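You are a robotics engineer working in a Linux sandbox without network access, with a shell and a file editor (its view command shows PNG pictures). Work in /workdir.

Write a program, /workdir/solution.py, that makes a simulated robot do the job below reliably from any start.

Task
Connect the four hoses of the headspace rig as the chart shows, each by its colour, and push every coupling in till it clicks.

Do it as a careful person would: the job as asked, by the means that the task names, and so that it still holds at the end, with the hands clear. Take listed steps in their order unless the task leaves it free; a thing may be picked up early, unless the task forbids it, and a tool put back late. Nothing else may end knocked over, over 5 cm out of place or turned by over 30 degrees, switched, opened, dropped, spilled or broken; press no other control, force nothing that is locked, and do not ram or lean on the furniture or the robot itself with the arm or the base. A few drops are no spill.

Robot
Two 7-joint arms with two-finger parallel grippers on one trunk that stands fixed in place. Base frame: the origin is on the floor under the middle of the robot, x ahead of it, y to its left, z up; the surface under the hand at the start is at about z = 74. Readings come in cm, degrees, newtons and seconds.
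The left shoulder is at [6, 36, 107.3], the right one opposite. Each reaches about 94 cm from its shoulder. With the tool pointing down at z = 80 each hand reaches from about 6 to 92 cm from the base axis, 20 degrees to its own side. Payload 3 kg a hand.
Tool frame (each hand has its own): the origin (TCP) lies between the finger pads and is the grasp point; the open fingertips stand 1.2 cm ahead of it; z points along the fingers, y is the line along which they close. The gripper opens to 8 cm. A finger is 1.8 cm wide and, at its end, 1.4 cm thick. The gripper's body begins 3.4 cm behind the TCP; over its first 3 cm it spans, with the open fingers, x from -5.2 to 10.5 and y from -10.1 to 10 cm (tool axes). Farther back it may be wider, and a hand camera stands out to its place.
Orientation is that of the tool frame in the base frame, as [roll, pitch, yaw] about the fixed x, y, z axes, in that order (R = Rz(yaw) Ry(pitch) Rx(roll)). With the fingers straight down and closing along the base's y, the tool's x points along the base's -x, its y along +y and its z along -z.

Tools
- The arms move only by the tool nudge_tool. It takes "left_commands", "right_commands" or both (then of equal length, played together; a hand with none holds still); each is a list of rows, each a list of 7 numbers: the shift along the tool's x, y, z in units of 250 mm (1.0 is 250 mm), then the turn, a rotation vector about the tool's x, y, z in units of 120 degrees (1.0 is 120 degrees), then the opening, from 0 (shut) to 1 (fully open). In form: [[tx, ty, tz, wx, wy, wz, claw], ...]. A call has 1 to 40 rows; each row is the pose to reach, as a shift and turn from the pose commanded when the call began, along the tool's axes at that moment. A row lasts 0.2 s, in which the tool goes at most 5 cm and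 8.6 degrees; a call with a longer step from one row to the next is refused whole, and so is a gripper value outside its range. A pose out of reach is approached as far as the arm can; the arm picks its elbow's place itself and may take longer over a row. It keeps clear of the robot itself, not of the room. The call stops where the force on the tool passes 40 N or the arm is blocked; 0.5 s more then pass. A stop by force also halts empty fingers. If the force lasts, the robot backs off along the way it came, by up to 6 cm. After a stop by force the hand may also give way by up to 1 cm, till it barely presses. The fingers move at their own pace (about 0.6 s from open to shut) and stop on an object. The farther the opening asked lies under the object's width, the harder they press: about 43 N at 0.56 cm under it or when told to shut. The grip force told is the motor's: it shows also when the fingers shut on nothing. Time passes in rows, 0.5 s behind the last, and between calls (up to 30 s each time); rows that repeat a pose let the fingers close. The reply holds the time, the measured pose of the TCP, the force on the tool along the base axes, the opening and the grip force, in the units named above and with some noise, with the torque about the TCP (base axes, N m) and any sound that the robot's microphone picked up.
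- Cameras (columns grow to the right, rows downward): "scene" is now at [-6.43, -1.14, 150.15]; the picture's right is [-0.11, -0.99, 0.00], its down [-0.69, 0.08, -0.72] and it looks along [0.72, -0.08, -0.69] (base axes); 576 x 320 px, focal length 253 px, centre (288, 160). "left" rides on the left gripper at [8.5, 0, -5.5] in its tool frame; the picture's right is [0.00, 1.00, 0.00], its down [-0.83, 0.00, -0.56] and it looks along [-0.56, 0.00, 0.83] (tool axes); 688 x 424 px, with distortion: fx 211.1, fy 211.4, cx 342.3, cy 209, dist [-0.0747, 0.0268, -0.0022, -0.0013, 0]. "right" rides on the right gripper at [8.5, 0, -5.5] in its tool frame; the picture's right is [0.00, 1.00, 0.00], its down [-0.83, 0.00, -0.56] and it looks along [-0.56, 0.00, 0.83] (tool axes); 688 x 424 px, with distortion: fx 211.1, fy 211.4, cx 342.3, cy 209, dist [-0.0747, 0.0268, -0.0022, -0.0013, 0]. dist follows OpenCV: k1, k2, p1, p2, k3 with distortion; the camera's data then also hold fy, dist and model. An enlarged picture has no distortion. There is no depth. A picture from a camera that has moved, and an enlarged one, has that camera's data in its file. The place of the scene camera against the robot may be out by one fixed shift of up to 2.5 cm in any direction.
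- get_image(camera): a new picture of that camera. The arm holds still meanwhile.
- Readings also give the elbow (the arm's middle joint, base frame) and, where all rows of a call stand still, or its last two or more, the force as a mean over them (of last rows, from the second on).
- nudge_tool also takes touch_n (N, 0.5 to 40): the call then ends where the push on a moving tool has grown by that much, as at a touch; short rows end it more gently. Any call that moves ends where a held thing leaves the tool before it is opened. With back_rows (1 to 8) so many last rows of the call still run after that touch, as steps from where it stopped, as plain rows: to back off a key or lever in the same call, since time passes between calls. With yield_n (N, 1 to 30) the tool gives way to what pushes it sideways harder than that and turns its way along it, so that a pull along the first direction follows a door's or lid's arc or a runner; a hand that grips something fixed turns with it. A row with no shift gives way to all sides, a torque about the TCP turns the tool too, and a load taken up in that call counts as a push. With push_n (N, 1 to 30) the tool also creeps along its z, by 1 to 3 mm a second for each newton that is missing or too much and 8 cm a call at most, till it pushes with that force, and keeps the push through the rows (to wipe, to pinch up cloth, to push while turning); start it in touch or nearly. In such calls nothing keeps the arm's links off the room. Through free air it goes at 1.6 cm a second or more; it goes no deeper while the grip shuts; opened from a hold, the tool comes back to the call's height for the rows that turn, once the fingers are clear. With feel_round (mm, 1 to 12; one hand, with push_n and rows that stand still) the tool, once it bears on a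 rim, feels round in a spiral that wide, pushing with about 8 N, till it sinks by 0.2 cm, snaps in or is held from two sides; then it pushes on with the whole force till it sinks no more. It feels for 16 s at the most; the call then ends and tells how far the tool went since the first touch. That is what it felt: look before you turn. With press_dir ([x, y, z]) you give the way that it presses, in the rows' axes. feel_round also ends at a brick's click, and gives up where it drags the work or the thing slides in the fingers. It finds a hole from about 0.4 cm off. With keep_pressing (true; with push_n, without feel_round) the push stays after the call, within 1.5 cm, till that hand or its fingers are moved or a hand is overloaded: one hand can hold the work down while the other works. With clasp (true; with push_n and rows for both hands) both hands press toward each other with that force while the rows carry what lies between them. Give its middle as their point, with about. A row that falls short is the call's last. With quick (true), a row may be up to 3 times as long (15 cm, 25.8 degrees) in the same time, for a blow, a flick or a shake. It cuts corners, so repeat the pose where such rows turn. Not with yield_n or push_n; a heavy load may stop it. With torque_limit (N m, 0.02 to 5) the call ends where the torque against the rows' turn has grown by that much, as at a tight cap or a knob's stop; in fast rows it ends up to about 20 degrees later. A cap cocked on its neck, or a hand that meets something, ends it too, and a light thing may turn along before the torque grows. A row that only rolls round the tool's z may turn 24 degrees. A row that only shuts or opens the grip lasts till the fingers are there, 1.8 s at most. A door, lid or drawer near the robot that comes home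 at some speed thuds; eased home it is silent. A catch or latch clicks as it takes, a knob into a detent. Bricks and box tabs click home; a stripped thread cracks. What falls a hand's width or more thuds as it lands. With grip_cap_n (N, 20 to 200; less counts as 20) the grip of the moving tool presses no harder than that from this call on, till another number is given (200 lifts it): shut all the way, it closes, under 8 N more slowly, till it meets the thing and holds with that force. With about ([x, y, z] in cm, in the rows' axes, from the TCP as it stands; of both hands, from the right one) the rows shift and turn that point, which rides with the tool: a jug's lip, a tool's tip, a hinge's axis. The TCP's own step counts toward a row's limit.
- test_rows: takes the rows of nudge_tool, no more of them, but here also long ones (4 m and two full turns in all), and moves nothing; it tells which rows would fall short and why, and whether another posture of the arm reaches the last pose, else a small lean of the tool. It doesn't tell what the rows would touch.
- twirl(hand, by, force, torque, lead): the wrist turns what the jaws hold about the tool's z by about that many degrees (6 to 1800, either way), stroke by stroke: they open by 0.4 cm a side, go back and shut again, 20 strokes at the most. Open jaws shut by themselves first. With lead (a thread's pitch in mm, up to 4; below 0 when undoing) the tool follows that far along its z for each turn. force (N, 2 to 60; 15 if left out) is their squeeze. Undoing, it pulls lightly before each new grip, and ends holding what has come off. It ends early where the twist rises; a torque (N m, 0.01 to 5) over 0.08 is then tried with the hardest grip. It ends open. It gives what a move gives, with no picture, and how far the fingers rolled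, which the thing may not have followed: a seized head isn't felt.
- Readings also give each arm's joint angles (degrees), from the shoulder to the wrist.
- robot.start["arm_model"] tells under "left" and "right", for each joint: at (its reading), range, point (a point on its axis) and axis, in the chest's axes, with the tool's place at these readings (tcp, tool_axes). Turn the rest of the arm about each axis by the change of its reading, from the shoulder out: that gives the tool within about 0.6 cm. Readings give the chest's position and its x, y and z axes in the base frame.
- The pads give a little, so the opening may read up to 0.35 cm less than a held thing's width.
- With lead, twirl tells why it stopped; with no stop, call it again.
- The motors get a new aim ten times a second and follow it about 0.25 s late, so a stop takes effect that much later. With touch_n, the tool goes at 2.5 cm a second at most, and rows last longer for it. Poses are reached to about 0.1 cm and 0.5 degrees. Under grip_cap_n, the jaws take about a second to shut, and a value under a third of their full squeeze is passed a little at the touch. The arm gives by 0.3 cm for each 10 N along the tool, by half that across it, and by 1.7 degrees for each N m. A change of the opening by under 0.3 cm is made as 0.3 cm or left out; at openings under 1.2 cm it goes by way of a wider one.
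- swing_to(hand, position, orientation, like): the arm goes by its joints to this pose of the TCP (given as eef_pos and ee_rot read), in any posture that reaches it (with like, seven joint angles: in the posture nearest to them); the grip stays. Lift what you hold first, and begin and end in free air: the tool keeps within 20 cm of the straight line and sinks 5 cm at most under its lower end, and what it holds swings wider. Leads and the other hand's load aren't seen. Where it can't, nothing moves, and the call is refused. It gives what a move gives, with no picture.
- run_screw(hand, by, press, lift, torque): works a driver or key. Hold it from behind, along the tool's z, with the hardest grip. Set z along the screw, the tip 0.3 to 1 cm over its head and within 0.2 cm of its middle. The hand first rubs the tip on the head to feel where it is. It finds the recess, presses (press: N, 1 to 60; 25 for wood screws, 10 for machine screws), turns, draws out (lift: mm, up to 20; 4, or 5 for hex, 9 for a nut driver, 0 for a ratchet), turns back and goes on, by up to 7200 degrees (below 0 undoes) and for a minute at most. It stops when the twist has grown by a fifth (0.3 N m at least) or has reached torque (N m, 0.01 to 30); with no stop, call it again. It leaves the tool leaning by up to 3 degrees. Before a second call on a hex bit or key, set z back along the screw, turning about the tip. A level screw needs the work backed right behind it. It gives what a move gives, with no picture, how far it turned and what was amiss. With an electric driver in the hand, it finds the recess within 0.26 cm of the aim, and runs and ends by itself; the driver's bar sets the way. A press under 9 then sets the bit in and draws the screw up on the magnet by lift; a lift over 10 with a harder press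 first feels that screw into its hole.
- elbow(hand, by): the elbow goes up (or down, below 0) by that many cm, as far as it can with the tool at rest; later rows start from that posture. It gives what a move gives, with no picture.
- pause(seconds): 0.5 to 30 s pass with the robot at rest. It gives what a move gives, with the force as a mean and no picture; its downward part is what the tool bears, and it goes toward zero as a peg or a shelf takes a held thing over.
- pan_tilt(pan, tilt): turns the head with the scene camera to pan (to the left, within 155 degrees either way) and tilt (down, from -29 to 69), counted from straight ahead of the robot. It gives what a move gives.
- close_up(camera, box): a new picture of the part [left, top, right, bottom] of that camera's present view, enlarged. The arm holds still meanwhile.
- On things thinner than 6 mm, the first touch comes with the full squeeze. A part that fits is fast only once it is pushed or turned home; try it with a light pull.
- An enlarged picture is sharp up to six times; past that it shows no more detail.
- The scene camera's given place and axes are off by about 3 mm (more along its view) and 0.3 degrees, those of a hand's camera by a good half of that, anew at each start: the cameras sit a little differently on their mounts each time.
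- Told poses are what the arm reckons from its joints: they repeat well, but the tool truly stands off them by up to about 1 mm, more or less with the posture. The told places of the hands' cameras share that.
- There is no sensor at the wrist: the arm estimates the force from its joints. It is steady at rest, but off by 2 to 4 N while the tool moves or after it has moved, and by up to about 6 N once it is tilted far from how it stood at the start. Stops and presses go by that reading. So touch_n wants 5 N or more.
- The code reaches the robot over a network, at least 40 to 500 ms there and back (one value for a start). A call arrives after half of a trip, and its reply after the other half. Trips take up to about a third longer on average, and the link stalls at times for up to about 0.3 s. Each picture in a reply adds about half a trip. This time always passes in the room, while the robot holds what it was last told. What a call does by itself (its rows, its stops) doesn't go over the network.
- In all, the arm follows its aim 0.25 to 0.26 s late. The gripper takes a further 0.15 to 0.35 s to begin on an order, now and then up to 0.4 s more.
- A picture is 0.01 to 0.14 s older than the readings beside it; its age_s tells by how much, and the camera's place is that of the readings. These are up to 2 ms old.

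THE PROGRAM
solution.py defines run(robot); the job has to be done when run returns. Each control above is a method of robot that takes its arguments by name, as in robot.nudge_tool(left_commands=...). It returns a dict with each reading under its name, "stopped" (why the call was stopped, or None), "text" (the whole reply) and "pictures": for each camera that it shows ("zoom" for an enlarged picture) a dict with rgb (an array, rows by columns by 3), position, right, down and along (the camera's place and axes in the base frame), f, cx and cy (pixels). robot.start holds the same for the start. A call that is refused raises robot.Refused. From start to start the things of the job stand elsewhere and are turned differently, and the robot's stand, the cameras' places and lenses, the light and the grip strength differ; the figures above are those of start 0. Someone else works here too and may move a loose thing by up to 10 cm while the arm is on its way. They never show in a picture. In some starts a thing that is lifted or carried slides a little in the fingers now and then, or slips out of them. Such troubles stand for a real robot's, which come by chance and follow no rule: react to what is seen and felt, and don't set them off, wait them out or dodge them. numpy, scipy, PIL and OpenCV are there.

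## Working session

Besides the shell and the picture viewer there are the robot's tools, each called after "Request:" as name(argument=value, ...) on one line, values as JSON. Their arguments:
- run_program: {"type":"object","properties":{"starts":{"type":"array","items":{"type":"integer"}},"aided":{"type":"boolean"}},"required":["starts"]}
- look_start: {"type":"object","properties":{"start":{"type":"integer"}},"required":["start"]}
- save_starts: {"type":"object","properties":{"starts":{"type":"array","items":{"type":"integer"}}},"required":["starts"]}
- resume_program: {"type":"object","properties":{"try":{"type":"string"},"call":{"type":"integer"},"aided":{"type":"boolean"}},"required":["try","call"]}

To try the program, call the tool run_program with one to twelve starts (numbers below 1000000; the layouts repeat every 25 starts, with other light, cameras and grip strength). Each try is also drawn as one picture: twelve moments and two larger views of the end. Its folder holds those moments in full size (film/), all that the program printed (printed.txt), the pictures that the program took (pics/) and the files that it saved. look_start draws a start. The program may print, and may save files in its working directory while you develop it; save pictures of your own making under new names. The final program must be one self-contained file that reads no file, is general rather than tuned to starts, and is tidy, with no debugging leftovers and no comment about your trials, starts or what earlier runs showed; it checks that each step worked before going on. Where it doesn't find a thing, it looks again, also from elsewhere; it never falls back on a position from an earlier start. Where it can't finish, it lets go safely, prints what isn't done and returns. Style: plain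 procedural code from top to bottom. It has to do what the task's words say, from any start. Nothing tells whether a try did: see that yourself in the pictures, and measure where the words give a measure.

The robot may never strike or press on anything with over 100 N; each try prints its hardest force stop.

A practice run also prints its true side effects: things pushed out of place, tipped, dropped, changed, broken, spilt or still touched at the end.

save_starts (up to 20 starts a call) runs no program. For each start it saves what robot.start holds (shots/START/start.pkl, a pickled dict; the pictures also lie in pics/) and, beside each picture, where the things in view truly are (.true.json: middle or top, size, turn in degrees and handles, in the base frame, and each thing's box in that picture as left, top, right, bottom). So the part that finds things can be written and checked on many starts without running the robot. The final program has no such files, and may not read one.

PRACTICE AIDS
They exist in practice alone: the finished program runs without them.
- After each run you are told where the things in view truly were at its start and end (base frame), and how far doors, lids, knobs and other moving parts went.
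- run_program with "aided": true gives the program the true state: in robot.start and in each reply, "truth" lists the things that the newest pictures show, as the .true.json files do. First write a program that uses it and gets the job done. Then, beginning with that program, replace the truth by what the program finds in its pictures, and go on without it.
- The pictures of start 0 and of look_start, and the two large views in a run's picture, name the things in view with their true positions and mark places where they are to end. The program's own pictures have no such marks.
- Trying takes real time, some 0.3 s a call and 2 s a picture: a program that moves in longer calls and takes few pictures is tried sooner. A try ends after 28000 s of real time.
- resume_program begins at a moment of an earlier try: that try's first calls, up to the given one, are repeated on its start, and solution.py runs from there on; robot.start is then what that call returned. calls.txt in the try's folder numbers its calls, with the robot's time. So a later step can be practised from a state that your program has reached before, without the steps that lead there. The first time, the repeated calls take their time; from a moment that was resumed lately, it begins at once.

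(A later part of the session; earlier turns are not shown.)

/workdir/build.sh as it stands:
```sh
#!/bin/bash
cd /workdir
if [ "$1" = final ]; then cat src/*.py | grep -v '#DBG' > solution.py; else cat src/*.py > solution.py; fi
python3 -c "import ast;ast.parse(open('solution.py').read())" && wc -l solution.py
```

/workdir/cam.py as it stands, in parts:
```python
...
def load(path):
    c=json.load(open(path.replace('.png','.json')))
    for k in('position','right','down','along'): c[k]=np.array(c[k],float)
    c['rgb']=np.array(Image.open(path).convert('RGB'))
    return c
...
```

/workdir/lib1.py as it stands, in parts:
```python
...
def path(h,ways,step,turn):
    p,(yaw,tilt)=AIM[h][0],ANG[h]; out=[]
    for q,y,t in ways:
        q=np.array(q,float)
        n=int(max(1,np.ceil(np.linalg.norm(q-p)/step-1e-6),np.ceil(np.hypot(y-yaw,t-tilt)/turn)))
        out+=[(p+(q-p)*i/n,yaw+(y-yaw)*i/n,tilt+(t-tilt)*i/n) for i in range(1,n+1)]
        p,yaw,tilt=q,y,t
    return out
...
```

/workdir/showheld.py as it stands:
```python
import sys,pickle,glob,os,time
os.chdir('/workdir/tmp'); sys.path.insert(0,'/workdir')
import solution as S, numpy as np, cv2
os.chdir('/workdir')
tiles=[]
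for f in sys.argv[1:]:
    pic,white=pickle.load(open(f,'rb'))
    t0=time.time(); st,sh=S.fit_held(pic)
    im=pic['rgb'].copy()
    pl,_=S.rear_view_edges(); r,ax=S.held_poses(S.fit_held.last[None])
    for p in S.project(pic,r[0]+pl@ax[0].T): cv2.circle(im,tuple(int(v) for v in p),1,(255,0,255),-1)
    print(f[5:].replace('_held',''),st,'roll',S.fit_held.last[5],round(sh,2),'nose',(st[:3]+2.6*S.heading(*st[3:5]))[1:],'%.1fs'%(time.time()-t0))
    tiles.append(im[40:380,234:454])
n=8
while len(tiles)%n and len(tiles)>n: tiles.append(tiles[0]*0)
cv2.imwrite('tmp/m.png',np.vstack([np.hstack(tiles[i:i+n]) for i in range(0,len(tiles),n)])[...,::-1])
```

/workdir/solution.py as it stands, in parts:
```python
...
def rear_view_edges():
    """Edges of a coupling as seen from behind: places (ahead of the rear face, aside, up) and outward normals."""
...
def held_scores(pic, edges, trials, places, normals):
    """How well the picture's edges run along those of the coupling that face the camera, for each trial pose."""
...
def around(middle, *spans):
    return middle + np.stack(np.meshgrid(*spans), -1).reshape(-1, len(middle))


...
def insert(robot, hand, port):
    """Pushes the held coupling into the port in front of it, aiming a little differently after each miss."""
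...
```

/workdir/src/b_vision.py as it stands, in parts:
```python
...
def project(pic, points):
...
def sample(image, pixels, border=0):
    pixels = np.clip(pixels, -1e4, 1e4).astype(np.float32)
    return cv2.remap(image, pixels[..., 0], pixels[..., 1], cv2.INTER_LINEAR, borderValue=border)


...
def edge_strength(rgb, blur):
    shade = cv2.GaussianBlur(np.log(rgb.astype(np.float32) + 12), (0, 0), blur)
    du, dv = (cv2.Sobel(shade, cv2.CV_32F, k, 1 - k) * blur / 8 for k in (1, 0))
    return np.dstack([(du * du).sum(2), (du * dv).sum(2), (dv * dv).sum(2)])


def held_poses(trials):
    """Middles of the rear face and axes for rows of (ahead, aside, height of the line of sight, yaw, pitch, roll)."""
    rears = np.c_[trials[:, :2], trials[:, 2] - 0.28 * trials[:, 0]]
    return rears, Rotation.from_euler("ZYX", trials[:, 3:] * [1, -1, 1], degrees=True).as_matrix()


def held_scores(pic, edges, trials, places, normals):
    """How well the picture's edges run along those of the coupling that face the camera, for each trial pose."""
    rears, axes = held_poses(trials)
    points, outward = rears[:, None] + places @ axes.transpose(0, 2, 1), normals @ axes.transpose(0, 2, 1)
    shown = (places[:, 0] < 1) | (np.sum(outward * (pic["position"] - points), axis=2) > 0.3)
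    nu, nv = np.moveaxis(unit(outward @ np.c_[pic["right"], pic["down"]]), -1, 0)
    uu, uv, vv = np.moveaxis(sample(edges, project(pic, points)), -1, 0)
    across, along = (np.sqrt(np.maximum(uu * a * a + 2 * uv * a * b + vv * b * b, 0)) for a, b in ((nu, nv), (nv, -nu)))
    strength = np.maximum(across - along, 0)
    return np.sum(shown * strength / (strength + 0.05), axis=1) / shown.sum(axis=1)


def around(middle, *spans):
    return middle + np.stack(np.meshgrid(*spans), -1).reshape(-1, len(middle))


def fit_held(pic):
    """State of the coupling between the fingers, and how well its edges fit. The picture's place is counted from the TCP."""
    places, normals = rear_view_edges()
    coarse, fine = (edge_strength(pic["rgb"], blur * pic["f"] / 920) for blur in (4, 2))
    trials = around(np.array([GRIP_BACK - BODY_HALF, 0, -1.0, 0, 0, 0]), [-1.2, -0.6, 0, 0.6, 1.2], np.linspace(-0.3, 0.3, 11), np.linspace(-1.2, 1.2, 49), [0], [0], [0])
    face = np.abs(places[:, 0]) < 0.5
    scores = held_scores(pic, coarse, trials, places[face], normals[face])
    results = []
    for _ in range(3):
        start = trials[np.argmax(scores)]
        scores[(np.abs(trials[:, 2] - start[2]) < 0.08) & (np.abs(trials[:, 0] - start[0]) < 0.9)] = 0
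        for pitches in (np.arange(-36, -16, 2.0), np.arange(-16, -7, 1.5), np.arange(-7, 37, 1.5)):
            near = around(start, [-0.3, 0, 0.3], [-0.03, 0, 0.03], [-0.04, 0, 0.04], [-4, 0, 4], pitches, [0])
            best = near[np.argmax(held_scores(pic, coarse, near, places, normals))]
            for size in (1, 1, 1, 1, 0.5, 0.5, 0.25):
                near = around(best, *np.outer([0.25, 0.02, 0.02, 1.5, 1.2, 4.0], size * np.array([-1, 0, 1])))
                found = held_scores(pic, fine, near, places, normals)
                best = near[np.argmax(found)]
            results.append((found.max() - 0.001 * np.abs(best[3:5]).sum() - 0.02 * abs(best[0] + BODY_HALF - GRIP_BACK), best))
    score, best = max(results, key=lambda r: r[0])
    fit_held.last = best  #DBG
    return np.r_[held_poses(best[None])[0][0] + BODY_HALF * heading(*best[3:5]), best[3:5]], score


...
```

View /workdir/tmp/m.png

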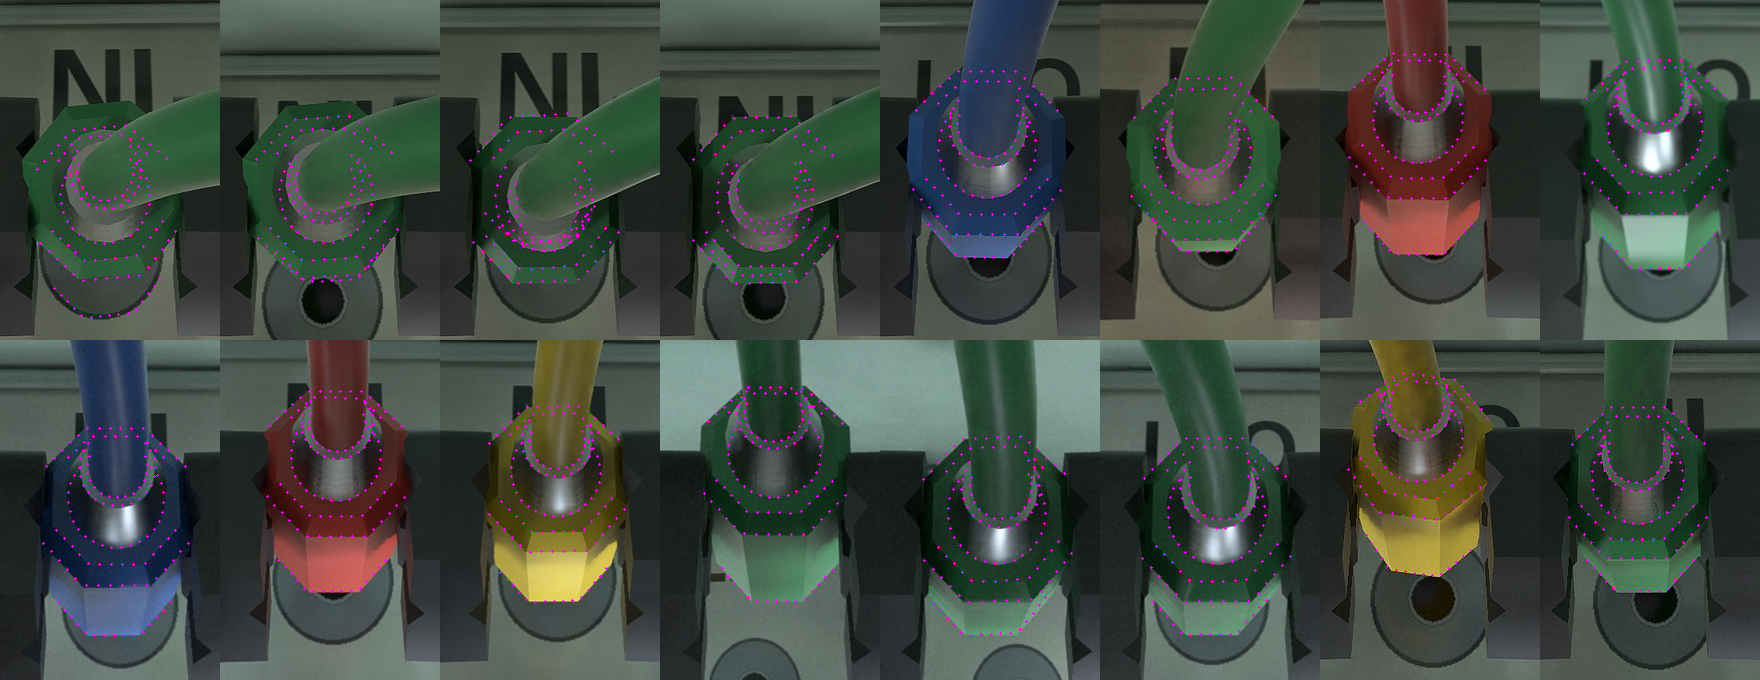

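```bash
cd /workdir && python3 - <<'EOF'
s=open('src/b_vision.py').read()
s=s.replace('''def held_poses(trials):''','''def thin_edges(rgb, blur):
    """The crests of a picture's edges, weak and strong alike, each as the cosine and sine of twice its normal's angle."""
    uu, uv, vv = np.moveaxis(edge_strength(rgb, blur), -1, 0)
    size, twice = np.sqrt(np.hypot(uu - vv, 2 * uv)), np.arctan2(2 * uv, uu - vv)
    pixels, step = np.dstack(np.indices(size.shape)[::-1]), np.dstack([np.cos(twice / 2), np.sin(twice / 2)])
    crest = (size >= sample(size, pixels + step)) & (size > sample(size, pixels - step))
    weight = crest * size ** 2 / (size ** 2 + (3 * np.median(size)) ** 2)
    return (np.dstack([np.cos(twice), np.sin(twice)]) * weight[..., None]).astype(np.float32)


def held_poses(trials):''')
a=s.index('    uu, uv, vv = np.moveaxis(sample(edges, project(pic, points))'); b=s.index('def around')
s=s[:a]+'''    cosine, sine = np.moveaxis(sample(edges, project(pic, points)), -1, 0)
    return np.sum(shown * np.clip(cosine * (nu * nu - nv * nv) + 2 * sine * nu * nv, 0, 1), axis=1) / shown.sum(axis=1)


'''+s[b:]
s=s.replace('''    coarse, fine = (edge_strength(pic["rgb"], blur * pic["f"] / 920) for blur in (4, 2))
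''','''    crests = thin_edges(pic["rgb"], 1.5)
    coarse, fine = (2.5 * blur * cv2.GaussianBlur(crests, (0, 0), blur) for blur in (3.5, 1.8))
''')
open('src/b_vision.py','w').write(s)
EOF
./build.sh; R=runs/010_start2; python3 showheld.py $(ls $R/d*held* | tail -4) $(ls $R/d*held* | sed -n 2p) $(ls runs/010_start0/d*held* | sed -n 6p) $(ls runs/010_start3/d*held* | sed -n '1p;6p') $(ls runs/008_start1/d*held* | sed -n '2p;8p;14p;19p;22p;23p') $(ls runs/010_start12/d*held* | sed -n '6p;7p')
```

```text
1174 solution.py
010_start2/d0512.5_right.pkl [ 1.66 -0.13 -0.33 -1.5  -0.1 ] roll -5.0 0.42 nose [-0.2  -0.33] 1.0s
010_start2/d0525.8_right.pkl [  0.43  -0.09  -0.64  -0.75 -17.4 ] roll -6.0 0.44 nose [-0.13 -1.41] 1.0s
010_start2/d0618.4_right.pkl [ 1.82 -0.07 -0.33 -0.38 -0.4 ] roll 4.0 0.43 nose [-0.09 -0.35] 1.0s
010_start2/d0628.9_right.pkl [ 1.87 -0.01 -0.55  1.12 -7.9 ] roll 2.0 0.42 nose [ 0.04 -0.9 ] 0.9s
010_start2/d0128.0_right.pkl [ 0.54 -0.06 -0.68 -1.12 -5.2 ] roll 2.0 0.61 nose [-0.11 -0.92] 1.0s
010_start0/d0289.1_right.pkl [ 0.81 -0.07 -0.72  0.25 -7.3 ] roll -1.0 0.52 nose [-0.06 -1.05] 1.0s
010_start3/d0049.1_right.pkl [ 1.19 -0.11 -0.93 -0.38  1.1 ] roll 0.0 0.7 nose [-0.13 -0.88] 1.0s
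010_start3/d0325.8_left.pkl [ 0.81  0.1  -0.73  0.38  1.4 ] roll 0.0 0.62 nose [ 0.12 -0.66] 1.1s
008_start1/d0057.2_left_blue.pkl [ 0.81  0.04 -0.53 -0.38  0.8 ] roll -2.0 0.63 nose [ 0.03 -0.49] 0.9s
008_start1/d0161.8_right_red.pkl [ 1.31  0.05 -1.01 -0.75  1.1 ] roll -1.0 0.7 nose [ 0.02 -0.96] 0.9s
008_start1/d0270.2_right_yellow.pkl [ 1.46  0.02 -0.92 -0.75  0.2 ] roll 1.0 0.65 nose [-0.01 -0.91] 0.9s
008_start1/d0356.6_left_green.pkl [ 0.85  0.11 -0.95  1.12  2.6 ] roll 1.0 0.67 nose [ 0.16 -0.83] 0.9s
008_start1/d0408.7_left_green.pkl [ 0.8   0.02 -0.44 -1.12 -1.9 ] roll -1.0 0.62 nose [-0.03 -0.53] 0.9s
008_start1/d0414.7_left_green.pkl [ 0.81  0.05 -0.43 -0.75 -1.9 ] roll -1.0 0.62 nose [ 0.02 -0.52] 1.0s
010_start12/d0325.1_right.pkl [ 1.31 -0.09 -1.22  0.75  0.5 ] roll 7.0 0.7 nose [-0.06 -1.2 ] 1.0s
010_start12/d0376.9_right.pkl [ 1.23 -0.11 -0.87  0.38 -3.4 ] roll 0.0 0.63 nose [-0.1  -1.03] 0.9s
```

View /workdir/tmp/m.png

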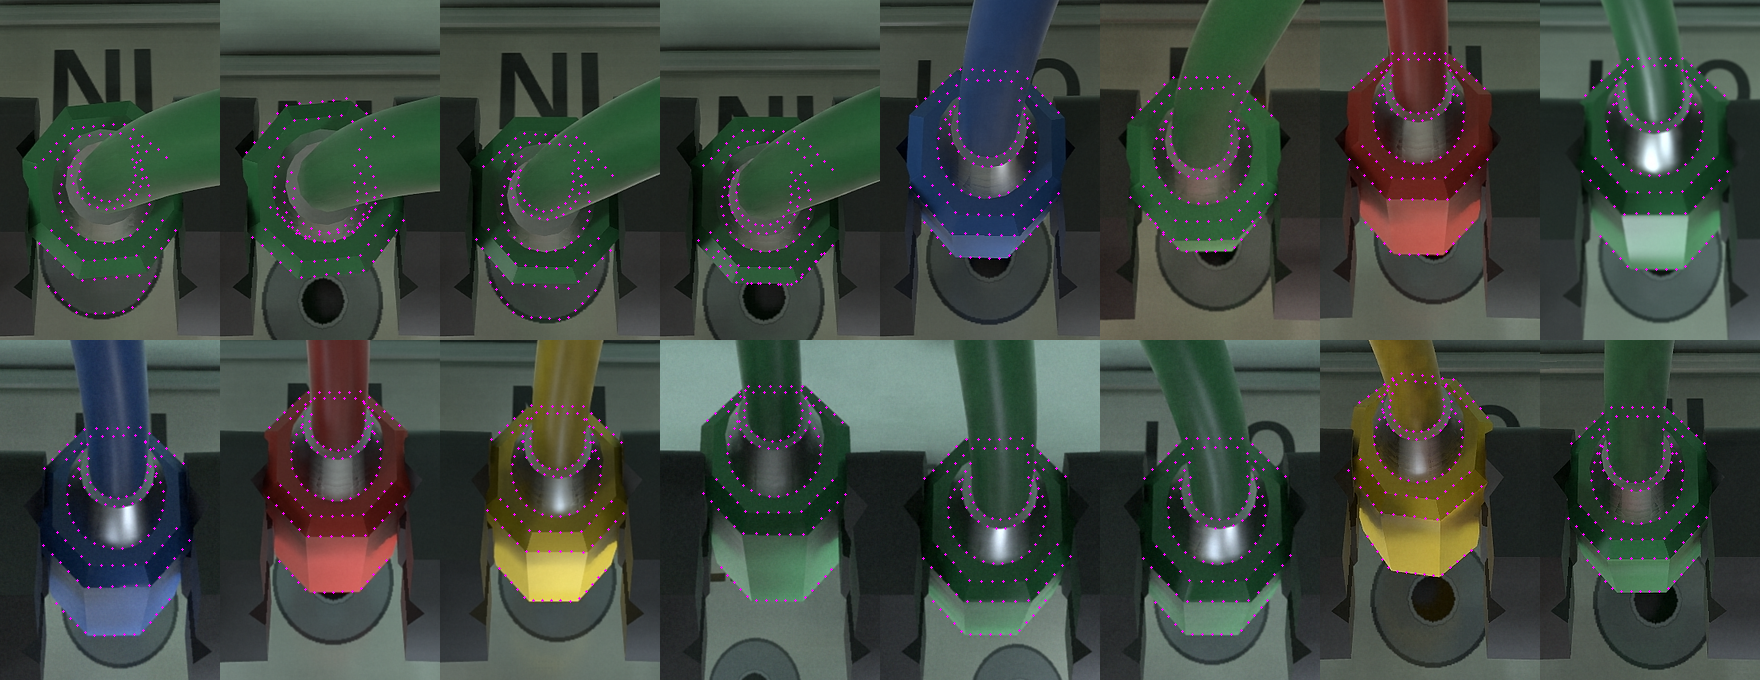

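```bash
cd /workdir && cat > t6.py <<'EOF'
import sys,pickle,glob,os,time
os.chdir('/workdir/tmp'); sys.path.insert(0,'/workdir')
import solution as S, numpy as np, cv2
os.chdir('/workdir')
T=[]
pl,n=S.rear_view_edges()
for f in('d0512.5','d0628.9'):
    pic,white=pickle.load(open(f'runs/010_start2/{f}_held_right.pkl','rb'))
    cr=S.thin_edges(pic['rgb'],1.5); fine=4.5*cv2.GaussianBlur(cr,(0,0),1.8)
    im=cv2.resize(np.clip(pic['rgb']*1.8,0,255).astype(np.uint8),None,fx=2.5,fy=2.5,interpolation=cv2.INTER_CUBIC)
    for p in (-8,-10,-12,-14,-16,-18):
        tr=S.around(np.array([-.6,-.08,-.4,0,p,0]),np.linspace(-.8,.6,15),np.linspace(-.1,.1,11),np.linspace(-.3,.3,41),[-2,0],[0],[-6,0])
        sc=S.held_scores(pic,fine,tr,pl,n); print(f,tr[sc.argmax()],sc.max())
        if p==-12: best=tr[sc.argmax()]
    r,ax=S.held_poses(best[None])
    for p in S.project(pic,r[0]+pl@ax[0].T): cv2.circle(im,tuple(int(v*2.5) for v in p),2,(255,0,255),-1)
    T.append(im[300:950,570:1150])
T.append(np.dstack([cv2.resize((np.linalg.norm(cr,axis=2)*255).astype(np.uint8),None,fx=2.5,fy=2.5)[300:950,570:1150]]*3))
cv2.imwrite('tmp/m.png',np.hstack(T)[...,::-1])
EOF
python3 t6.py
```

```text
d0512.5 [-1.1  -0.1  -0.46  0.   -8.   -6.  ] 0.42606541737726056
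d0512.5 [ -1.    -0.1   -0.45  -2.   -10.    -6.  ] 0.47206933074858826
d0512.5 [ -1.1   -0.08  -0.45  -2.   -12.    -6.  ] 0.44425079033914033
d0512.5 [ -1.1   -0.08  -0.45  -2.   -14.    -6.  ] 0.44083009049075333
d0512.5 [ -1.    -0.1   -0.43   0.   -16.    -6.  ] 0.4023158231575767
d0512.5 [ -1.1   -0.08  -0.43   0.   -18.    -6.  ] 0.4178187489221289
d0628.9 [-0.7  -0.04 -0.37 -2.   -8.    0.  ] 0.40900189950703647
d0628.9 [ -0.5   -0.06  -0.36  -2.   -10.     0.  ] 0.44044416695112476
d0628.9 [ -0.7   -0.04  -0.37  -2.   -12.     0.  ] 0.4392285666393483
d0628.9 [ -0.6   -0.04  -0.36  -2.   -14.     0.  ] 0.43776268682623865
d0628.9 [ -0.7   -0.04  -0.36  -2.   -16.     0.  ] 0.4242158042265264
d0628.9 [ -0.7   -0.04  -0.36   0.   -18.     0.  ] 0.4449888055660635
```

View /workdir/tmp/m.png

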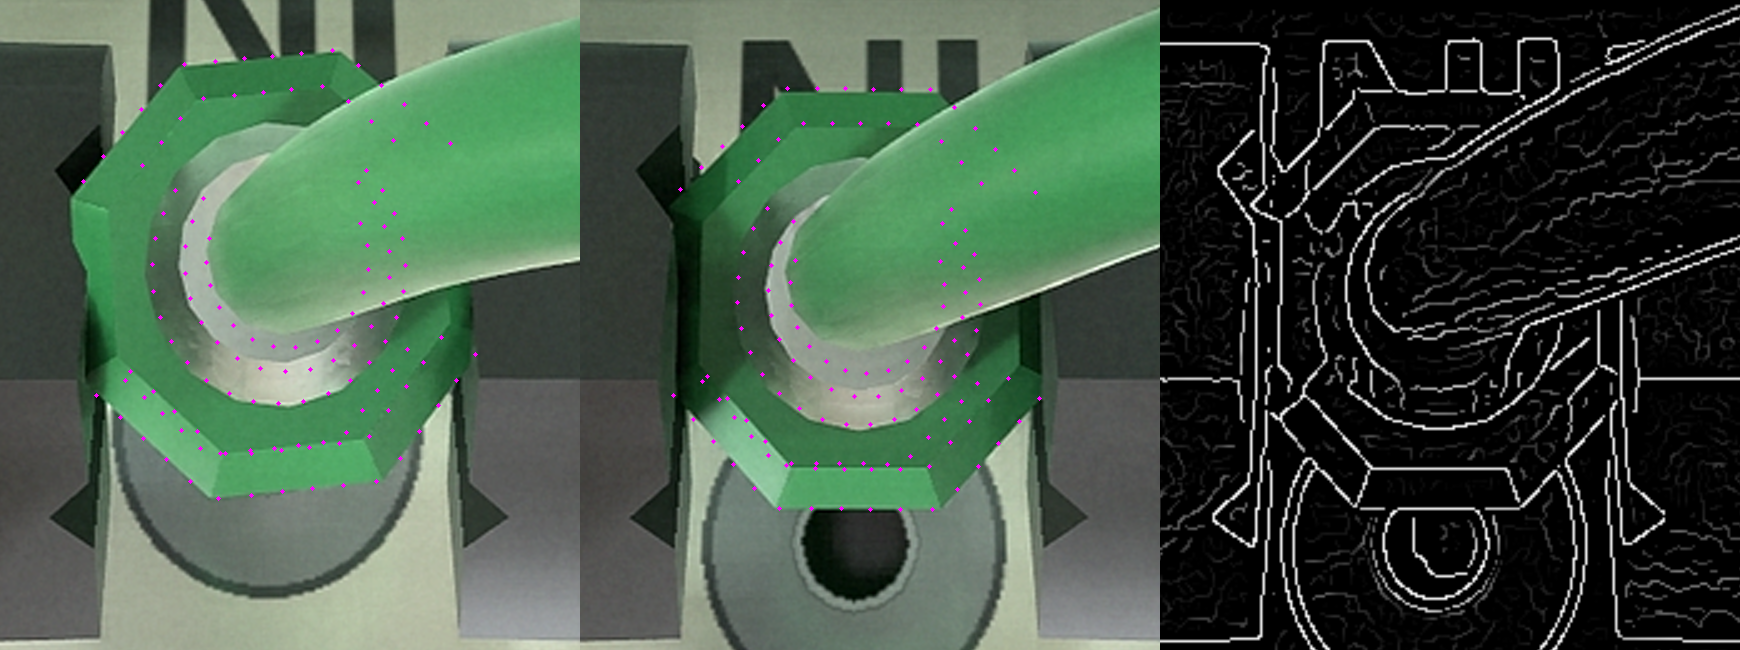

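```bash
cd /workdir && ls && cat build.sh && wc -l src/*.py && cat src/a_head.py src/b_vision.py
```

```text
brief.sh
build.sh
cam.py
lib0.py
lib1.py
mont.py
per.py
pics
runs
shots
showheld.py
solution.py
src
start0
t1.py
t2.py
t3.py
t4.py
t5.py
t6.py
theld.py
tmp
#!/bin/bash
cd /workdir
if [ "$1" = final ]; then cat src/*.py | grep -v '#DBG' > solution.py; else cat src/*.py > solution.py; fi
python3 -c "import ast;ast.parse(open('solution.py').read())" && wc -l solution.py
   36 src/a_head.py
  360 src/b_vision.py
  148 src/c_motion.py
   70 src/d_rig.py
  212 src/e_table.py
  348 src/f_work.py
 1174 total
"""Connects the four hoses of the headspace rig as its chart shows. Units: cm, degrees, newtons."""
import itertools

import cv2
import numpy as np
from scipy.optimize import least_squares
from scipy.spatial.transform import Rotation
import pickle, time  #DBG
LOG = open("log.txt", "w")  #DBG
np.set_printoptions(precision=2, suppress=True, linewidth=200)  #DBG
def log(*a): print(f"{NOW.get('t', 0):6.1f}", *a, file=LOG, flush=True)  #DBG
def dump(tag, thing): pickle.dump(thing, open(f"d{NOW['t']:06.1f}_{tag}.pkl", "wb"))  #DBG
def bare(pic): return {k: v for k, v in pic.items() if k != "tints"}  #DBG
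def true_of(colour): return [(t["centre"], t["yaw"] + 90, t["tilt"]) for t in NOW.get("truth") or [] if t["name"] == colour + " hose coupling"]  #DBG

UP = np.array([0.0, 0.0, 1.0])
TABLE = 74.0
HANDS = {"left": 1, "right": -1}
COLOURS = ("blue", "green", "yellow", "red")
HUES = {"blue": (222, 28, 0.30), "green": (138, 32, 0.23), "yellow": (44, 18, 0.36), "red": (2, 18, 0.40)}  # hue, spread, saturation

RING_R = 0.978                           # radius of a port's grey disc
BODY_R, BODY_HALF, NOSE = 0.75, 1.6, 1.0  # a coupling: half width and half length of its body, length of its nose
TILT = 22.0                              # forward lean of the fingers; it keeps the hand off the things on the units
GRIP_BACK, GRIP_UP = 1.05, 0.85          # the TCP's place behind and above the middle of a held body
CARRY_Z = TABLE + 8.5
SAG = 0.009                              # cm that a leaning hand gives downward for each newton of a level push
CARRY_N = 10.0                           # a hose that pulls harder than this ends a carry
VIEWS = ((25, 19, 34), (15, 15, 28), (38, 24, 36), (22, 38, 34))  # hand cameras over the table: from the rig, from its middle, height
LIMIT = 900  #DBG
CELL = 0.1                               # grain of the table maps

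NOW = {}     # latest readings
AIM = {}     # per hand: commanded position and rotation, its yaw and tilt, and the opening
WHITE = {}   # per hand camera: the table's colour
RIG = {}     # ports, their colours, the rig's axes, close measurements and the ports that are done


# ---------------------------------------------------------------- pictures

def unit(v):
    return np.asarray(v, float) / np.linalg.norm(v, axis=-1, keepdims=True)


def lens(pic):
    matrix = np.array([[pic["f"], 0, pic["cx"]], [0, pic.get("fy", pic["f"]), pic["cy"]], [0, 0, 1.0]])
    dist = np.zeros(5) if pic.get("dist") is None else np.array(pic["dist"], float)
    return matrix, dist, np.array([pic["right"], pic["down"], pic["along"]], float)


def rays(pic, pixels):
    matrix, dist, axes = lens(pic)
    flat = cv2.undistortPoints(np.asarray(pixels, float).reshape(-1, 1, 2), matrix, dist)[:, 0]
    return unit(np.c_[flat, np.ones(len(flat))] @ axes)


def project(pic, points):
    matrix, (k1, k2, p1, p2, k3), axes = lens(pic)
    local = (np.asarray(points, float) - pic["position"]) @ axes.T
    depth = np.maximum(local[..., 2], 1e-3)
    x, y = local[..., 0] / depth, local[..., 1] / depth
    r2 = np.minimum(x * x + y * y, 9.0)
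    gain = 1 + r2 * (k1 + r2 * (k2 + r2 * k3))
    u = x * gain + 2 * p1 * x * y + p2 * (r2 + 2 * x * x)
    v = y * gain + 2 * p2 * x * y + p1 * (r2 + 2 * y * y)
    return np.stack([matrix[0, 0] * u + matrix[0, 2], matrix[1, 1] * v + matrix[1, 2]], -1)


def sample(image, pixels, border=0):
    pixels = np.clip(pixels, -1e4, 1e4).astype(np.float32)
    return cv2.remap(image, pixels[..., 0], pixels[..., 1], cv2.INTER_LINEAR, borderValue=border)


def find_rings(pic):
    """Ports in a picture (grey discs with a dark middle), placed in space by their known size."""
    grey = cv2.GaussianBlur(cv2.cvtColor(pic["rgb"], cv2.COLOR_RGB2GRAY).astype(np.float32), (0, 0), 0.8)
    turn = np.linspace(0, 2 * np.pi, 32, endpoint=False)
    circle = np.c_[np.cos(turn), np.sin(turn)]
    seen, found = [], []
    for level in np.geomspace(215, 30, 26):
        contours = cv2.findContours((grey < level).astype(np.uint8), cv2.RETR_LIST, cv2.CHAIN_APPROX_NONE)[0]
        for contour in contours:
            if not 24 <= len(contour) <= 600:
                continue
            middle, sides, angle = cv2.fitEllipse(contour)
            if min(sides) < 6 or min(sides) < 0.25 * max(sides) or any(np.hypot(*(m - middle)) < 4 for m in seen):
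                continue
            c, s = np.cos(np.radians(angle)), np.sin(np.radians(angle))
            shape = np.diag(sides) @ [[c, s], [-s, c]] / 2
            radii = np.linalg.norm((contour[:, 0] - middle) @ np.linalg.inv(shape), axis=1)
            if radii.std() > 0.07:
                continue
            scales = np.linspace(0, 1.35, 55)
            spokes = sample(grey, middle + scales[:, None, None] * (circle @ shape))
            hole, disc, face = spokes[:7].mean(), np.median(spokes[24:31]), np.median(spokes[50:])
            if hole >= 0.78 * disc or disc >= 0.85 * face or spokes[24:31].std() > 0.17 * disc:
                continue
            edge = 24.0 + np.clip(((disc + face) / 2 - spokes[24:]) / (0.3 * (face - disc)) + 0.5, 0, 1).sum(0) - 0.5
            rim = middle + (edge * scales[1])[:, None] * (circle @ shape)
            rim = rim[np.abs(edge - np.median(edge)) < 4]
            if len(rim) < 24:
                continue
            seen.append(np.array(middle))
            found.append(ring_place(pic, rim))
    return found


def ring_place(pic, rim):
    cone = rays(pic, rim)
    axis = unit(cone.mean(0))
    across = unit(np.cross(UP, axis))
    basis = np.array([across, np.cross(axis, across)])
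    flat = 1000 * (cone @ basis.T) / (cone @ axis)[:, None]
    middle, sides, _ = cv2.fitEllipse(flat.astype(np.float32))
    ray = unit(axis + np.array(middle) @ basis / 1000)
    return {"from": np.array(pic["position"], float), "ray": ray, "at": pic["position"] + ray * 2000 * RING_R / max(sides)}


def meeting(a, b):
    gap = b["from"] - a["from"]
    s, t = np.linalg.lstsq(np.c_[a["ray"], -b["ray"]], gap, rcond=None)[0]
    p, q = a["from"] + s * a["ray"], b["from"] + t * b["ray"]
    return (p + q) / 2, np.linalg.norm(p - q)


def fit_rig(rings):
    """The row of ports from rings seen from several places, ordered from the robot's left to its right."""
    points = []
    for i, a in enumerate(rings):
        for b in rings[:i]:
            if a["ray"] @ b["ray"] < 0.95:
                point, miss = meeting(a, b)
                if miss < 0.8 and all(np.linalg.norm(point - r["at"]) < 0.07 * np.linalg.norm(point - r["from"]) for r in (a, b)):
                    points.append(point)
    if len(points) < 4:
        return None
    points = np.array(points)
    points = points[np.abs(points[:, 2] - np.median(points[:, 2])) < 0.6]
    if len(points) < 4 or np.ptp(points[:, 1]) < 15:
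        return None
    origin = np.median(points, axis=0)
    row = np.array([r["at"] for r in rings if abs(r["at"][2] - origin[2]) < 1.2])
    slope = least_squares(lambda v: v[0] * row[:, 1] + v[1] - row[:, 0], [0, origin[0]], loss="cauchy", f_scale=0.4).x[0]
    inward = unit([1, -slope, 0])
    side = np.cross(UP, inward)
    origin = origin + inward * np.median((points - origin) @ inward)
    groups = []
    for ring in rings:
        reach = (origin - ring["from"]) @ inward / (ring["ray"] @ inward)
        point = ring["from"] + reach * ring["ray"]
        if abs(point[2] - origin[2]) < 0.7 and np.linalg.norm(point - ring["at"]) < 0.12 * reach:
            near = [g for g in groups if abs(g[0][0] - (point - origin) @ side) < 2]
            if not near:
                groups.append([])
            (near or groups)[-1].append(((point - origin) @ side, reach ** -4))
    places = sorted((np.average(np.array(g)[:, 0], weights=np.array(g)[:, 1]) for g in groups), reverse=True)
    return {"ports": np.array([origin + s * side for s in places]), "in": inward, "side": side}


def tints(rgb, white):
    """How strongly each pixel shows each hose colour, with `white` taken as neutral; 0.5 is the edge."""
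    hsv = cv2.cvtColor(cv2.GaussianBlur(rgb.astype(np.float32), (0, 0), 0.6) / np.float32(white), cv2.COLOR_RGB2HSV)
    lit = np.clip((rgb.max(axis=2) - 22.0) / 20, 0, 1)
    out = {}
    for colour, (hue, spread, strength) in HUES.items():
        off = np.abs((hsv[..., 0] - hue + 180) % 360 - 180)
        out[colour] = (np.clip((hsv[..., 1] - strength) / strength + 0.5, 0, 1) * np.clip((spread - off) / 8 + 0.5, 0, 1) * lit).astype(np.float32)
    return out


def table_colour(pic, ports, inward):
    spots = ports[:, None] - np.arange(4.0, 24.0)[:, None] * inward
    spots[..., 2] = TABLE
    shades = sample(pic["rgb"], project(pic, spots)).reshape(-1, 3)
    return np.median(shades[shades.min(axis=1) > 0], axis=0)


def heading(yaw, pitch=0.0):
    yaw, pitch = np.radians([yaw, pitch])
    return np.array([np.cos(yaw) * np.cos(pitch), np.sin(yaw) * np.cos(pitch), np.sin(pitch)])


def body_corners(state):
    """Corners of a coupling's eight-sided body; state is its middle, then its yaw and pitch."""
    axis = heading(*state[3:5])
    across = unit(np.cross(UP, axis))
    turn = np.radians(np.arange(22.5, 360, 45))[:, None]
    ring = (np.cos(turn) * across + np.sin(turn) * np.cross(axis, across)) / np.cos(np.pi / 8)
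    return np.concatenate([state[:3] + axis * s * (BODY_HALF - 0.12 + cut) + ring * (BODY_R - cut) for s in (-1, 1) for cut in (0, 0.12)])


def body_outline(pic, state, count=64):
    hull = cv2.convexHull(project(pic, body_corners(state)).astype(np.float32))[:, 0].astype(float)
    edges = np.roll(hull, -1, axis=0) - hull
    lengths = np.linalg.norm(edges, axis=1) + 1e-9
    ends = np.cumsum(lengths)
    along = (np.arange(count) + 0.5) / count * ends[-1]
    k = np.searchsorted(ends, along)
    points = hull[k] + edges[k] * (1 - (ends[k] - along) / lengths[k])[:, None]
    normals = edges[k][:, ::-1] * [1, -1] / lengths[k][:, None]
    return points, normals * np.sign(np.sum(normals * (points - hull.mean(0)), axis=1))[:, None]


def fit_body(pics, colour, guess, slack):
    """Moves the body's outline onto the colour's edges. Gives the state and the share of the outline that fits."""
    guess = np.array(guess, float)
    state, share = guess.copy(), 0.0
    for search in (0.7, 0.45, 0.25, 0.2):
        marks = []
        for pic in pics:
            scale = pic["f"] / max((state[:3] - pic["position"]) @ pic["along"], 1.0)
            points, normals = body_outline(pic, state)
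            steps = np.linspace(-search, search, 41)
            lines = sample(pic["tints"][colour], points[:, None] + scale * steps[:, None] * normals[:, None], np.nan)
            drop = (lines[:, :-1] >= 0.5) & (lines[:, 1:] < 0.5)
            k = np.argmin(np.where(drop, np.abs(steps[:-1] + steps[1:]), 9), axis=1)
            i = np.flatnonzero(drop.any(axis=1))
            high, low = lines[i, k[i]], lines[i, k[i] + 1]
            shift = steps[k[i]] + (steps[1] - steps[0]) * (high - 0.5) / (high - low)
            marks.append((pic, normals[i], np.sum(normals[i] * points[i], axis=1) + scale * shift, scale))

        def gaps(s):
            corners = body_corners(s)
            return np.concatenate([((normals @ project(pic, corners).T).max(axis=1) - reach) / scale for pic, normals, reach, scale in marks])

        def cost(s):
            g = gaps(s) / (0.25 * search)
            return np.r_[np.sign(g) * np.sqrt(np.log1p(g * g)), (s - guess) / slack]

        if sum(len(m[1]) for m in marks) < 12:
            return guess, 0.0
        state = least_squares(cost, state, x_scale=[1, 1, 1, 30, 30], max_nfev=12).x
        share = np.sum(np.abs(gaps(state)) < 0.13) / (64 * len(pics))
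    return state, share


def rear_view_edges():
    """Edges of a coupling as seen from behind: places (ahead of the rear face, aside, up) and outward normals."""
    places, normals = [], []
    for ahead, radius, sides, spans in ((0.19, 0.765, 8, ((-62, 62), (118, 242))), (0.0, 0.617, 8, ((-62, 62), (130, 230))),
                                        (0.0, 0.467, 360, ((-130, 130),)), (-0.95, 0.34, 360, ((-130, 130),)),
                                        (-0.95, 0.268, 360, ((-110, 110),)), (3.01, 0.765, 8, ((-60, 60),))):
        turn = np.radians(np.concatenate([np.linspace(a, b, int((b - a) * (radius + 0.3) / 8)) for a, b in spans]))
        face = np.round(turn * sides / (2 * np.pi)) * 2 * np.pi / sides
        reach = radius / np.cos(turn - face)
        places.append(np.c_[np.full(len(turn), ahead), reach * np.sin(turn), reach * np.cos(turn)])
        normals.append(np.c_[0 * face, np.sin(face), np.cos(face)])
    return np.concatenate(places), np.concatenate(normals)


def edge_strength(rgb, blur):
    shade = cv2.GaussianBlur(np.log(rgb.astype(np.float32) + 12), (0, 0), blur)
    du, dv = (cv2.Sobel(shade, cv2.CV_32F, k, 1 - k) * blur / 8 for k in (1, 0))
    return np.dstack([(du * du).sum(2), (du * dv).sum(2), (dv * dv).sum(2)])


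def thin_edges(rgb, blur):
    """The crests of a picture's edges, weak and strong alike, each as the cosine and sine of twice its normal's angle."""
    uu, uv, vv = np.moveaxis(edge_strength(rgb, blur), -1, 0)
    size, twice = np.sqrt(np.hypot(uu - vv, 2 * uv)), np.arctan2(2 * uv, uu - vv)
    pixels, step = np.dstack(np.indices(size.shape)[::-1]), np.dstack([np.cos(twice / 2), np.sin(twice / 2)])
    crest = (size >= sample(size, pixels + step)) & (size > sample(size, pixels - step))
    weight = crest * size ** 2 / (size ** 2 + (3 * np.median(size)) ** 2)
    return (np.dstack([np.cos(twice), np.sin(twice)]) * weight[..., None]).astype(np.float32)


def held_poses(trials):
    """Middles of the rear face and axes for rows of (ahead, aside, height of the line of sight, yaw, pitch, roll)."""
    rears = np.c_[trials[:, :2], trials[:, 2] - 0.28 * trials[:, 0]]
    return rears, Rotation.from_euler("ZYX", trials[:, 3:] * [1, -1, 1], degrees=True).as_matrix()


def held_scores(pic, edges, trials, places, normals):
    """How well the picture's edges run along those of the coupling that face the camera, for each trial pose."""
    rears, axes = held_poses(trials)
    points, outward = rears[:, None] + places @ axes.transpose(0, 2, 1), normals @ axes.transpose(0, 2, 1)
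    shown = (places[:, 0] < 1) | (np.sum(outward * (pic["position"] - points), axis=2) > 0.3)
    nu, nv = np.moveaxis(unit(outward @ np.c_[pic["right"], pic["down"]]), -1, 0)
    cosine, sine = np.moveaxis(sample(edges, project(pic, points)), -1, 0)
    return np.sum(shown * np.clip(cosine * (nu * nu - nv * nv) + 2 * sine * nu * nv, 0, 1), axis=1) / shown.sum(axis=1)


def around(middle, *spans):
    return middle + np.stack(np.meshgrid(*spans), -1).reshape(-1, len(middle))


def fit_held(pic):
    """State of the coupling between the fingers, and how well its edges fit. The picture's place is counted from the TCP."""
    places, normals = rear_view_edges()
    crests = thin_edges(pic["rgb"], 1.5)
    coarse, fine = (2.5 * blur * cv2.GaussianBlur(crests, (0, 0), blur) for blur in (3.5, 1.8))
    trials = around(np.array([GRIP_BACK - BODY_HALF, 0, -1.0, 0, 0, 0]), [-1.2, -0.6, 0, 0.6, 1.2], np.linspace(-0.3, 0.3, 11), np.linspace(-1.2, 1.2, 49), [0], [0], [0])
    face = np.abs(places[:, 0]) < 0.5
    scores = held_scores(pic, coarse, trials, places[face], normals[face])
    results = []
    for _ in range(3):
        start = trials[np.argmax(scores)]
        scores[(np.abs(trials[:, 2] - start[2]) < 0.08) & (np.abs(trials[:, 0] - start[0]) < 0.9)] = 0
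        for pitches in (np.arange(-36, -16, 2.0), np.arange(-16, -7, 1.5), np.arange(-7, 37, 1.5)):
            near = around(start, [-0.3, 0, 0.3], [-0.03, 0, 0.03], [-0.04, 0, 0.04], [-4, 0, 4], pitches, [0])
            best = near[np.argmax(held_scores(pic, coarse, near, places, normals))]
            for size in (1, 1, 1, 1, 0.5, 0.5, 0.25):
                near = around(best, *np.outer([0.25, 0.02, 0.02, 1.5, 1.2, 4.0], size * np.array([-1, 0, 1])))
                found = held_scores(pic, fine, near, places, normals)
                best = near[np.argmax(found)]
            results.append((found.max() - 0.001 * np.abs(best[3:5]).sum() - 0.02 * abs(best[0] + BODY_HALF - GRIP_BACK), best))
    score, best = max(results, key=lambda r: r[0])
    fit_held.last = best  #DBG
    return np.r_[held_poses(best[None])[0][0] + BODY_HALF * heading(*best[3:5]), best[3:5]], score


def in_view(pic, point, margin=12):
    u, v = project(pic, point)
    rows, columns = pic["rgb"].shape[:2]
    return margin < u < columns - margin and margin < v < rows - margin


def tint_at(pics, colour, points):
    return np.max([sample(pic["tints"][colour], project(pic, points)) for pic in pics], axis=0)


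def tail_score(pics, colour, state):
    """How much hose leaves the body at its rear."""
    axis = heading(*state[3:5])
    back, aside = np.meshgrid(np.linspace(2.8, 4.4, 9), np.linspace(-0.2, 0.2, 15), indexing="ij")
    fan = state[:3] - back[..., None] * axis + (aside * (back - 1.5))[..., None] * unit(np.cross(UP, axis))
    hose = (tint_at(pics, colour, fan).max(axis=1) > 0.4).mean()
    ferrule = state[:3] - np.linspace(2.15, 2.4, 4)[None, :, None] * axis
    return hose - 0.5 * (tint_at(pics, colour, ferrule) > 0.5).mean()


def disc(radius):
    return cv2.getStructuringElement(cv2.MORPH_ELLIPSE, (2 * int(round(radius / CELL)) + 1,) * 2)


def find_couplings(pics, table, colour):
    """Couplings of one colour on a map of the table, fitted to the pictures that the map was made from."""
    grid = table["grid"]
    mask = table["masks"][colour].astype(np.uint8)
    mask |= cv2.morphologyEx(mask, cv2.MORPH_CLOSE, disc(0.6)) & table["coloured"]
    depth = cv2.distanceTransform(mask, cv2.DIST_L2, 5) * CELL
    count, labels = cv2.connectedComponents((depth > 0.55).astype(np.uint8))
    found = []
    for label in range(1, count):
        spots = grid[labels == label]
        if not 25 < len(spots) < 900:
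            continue
        parts = [spots]
        if len(spots) > 330:
            long = (spots - spots.mean(0)) @ np.linalg.svd(spots - spots.mean(0), full_matrices=False)[2][:2].T
            parts += [spots[s * long[:, k] > 0] for k in (0, 1) for s in (-1, 1)]
        for part in parts:
            middle = part.mean(0)
            axis = np.linalg.svd(part - middle, full_matrices=False)[2][0]
            views = [p for p in pics if in_view(p, middle, 25)][:1]
            if views:
                state, share = fit_body(views, colour, [*middle[:2], TABLE + BODY_R, np.degrees(np.arctan2(axis[1], axis[0])), 0], [1.5, 1.5, 0.03, 60, 1])
                other = state * [1, 1, 1, 1, -1] + [0, 0, 0, 180, 0]
                tails = [tail_score(pics, colour, s) for s in (state, other)]
                state = state if tails[0] >= tails[1] else other
                state[3] = (state[3] + 180) % 360 - 180
                found.append({"colour": colour, "state": state, "share": share, "tail": max(tails), "sure": abs(tails[0] - tails[1]),
                              "steep": unit(views[0]["position"] - middle)[2]})
    kept = []
    for one in sorted(found, key=lambda c: -c["share"]):
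        if one["share"] > 0.5 and all(np.linalg.norm(one["state"][:3] - c["state"][:3]) > 1.3 for c in kept):
            kept.append(one)
    return kept


def read_chart(pic):
    """The hose colour of each port, left to right, from the row of dots at the top of the chart's diagram."""
    rgb = cv2.GaussianBlur(pic["rgb"], (0, 0), 0.8)
    grey = rgb.min(axis=2)
    for share in (0.75, 0.65, 0.85, 0.55):
        bright = cv2.morphologyEx((grey > share * np.percentile(grey, 90)).astype(np.uint8), cv2.MORPH_OPEN, np.ones((3, 3), np.uint8))
        for contour in sorted(cv2.findContours(bright, cv2.RETR_EXTERNAL, cv2.CHAIN_APPROX_SIMPLE)[0], key=cv2.contourArea)[::-1][:3]:
            board = cv2.erode(cv2.fillConvexPoly(np.zeros_like(bright), cv2.convexHull(contour), 1), np.ones((9, 9), np.uint8))
            if board.sum() < 4000:
                continue
            width = cv2.boundingRect(contour)[2]
            shown = tints(pic["rgb"], np.median(rgb[(board & bright) > 0], axis=0))
            dots = []
            for colour in COLOURS:
                ink = cv2.morphologyEx((shown[colour] > 0.7).astype(np.uint8) * board, cv2.MORPH_OPEN, np.ones((3, 3), np.uint8))
                v, u = np.nonzero(ink)
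                for _ in range(2):
                    if len(v):
                        dots.append((u[0], v[0], colour))
                        apart = np.abs(u - u[0]) > 0.05 * width
                        v, u = v[apart], u[apart]
            if len(dots) == 8:
                u, v, colours = zip(*sorted(dots))
                if np.abs(np.polyval(np.polyfit(u, v, 1), u) - v).max() < 0.02 * width and np.diff(u).min() > 0.04 * width:
                    return list(colours)
    return None
```

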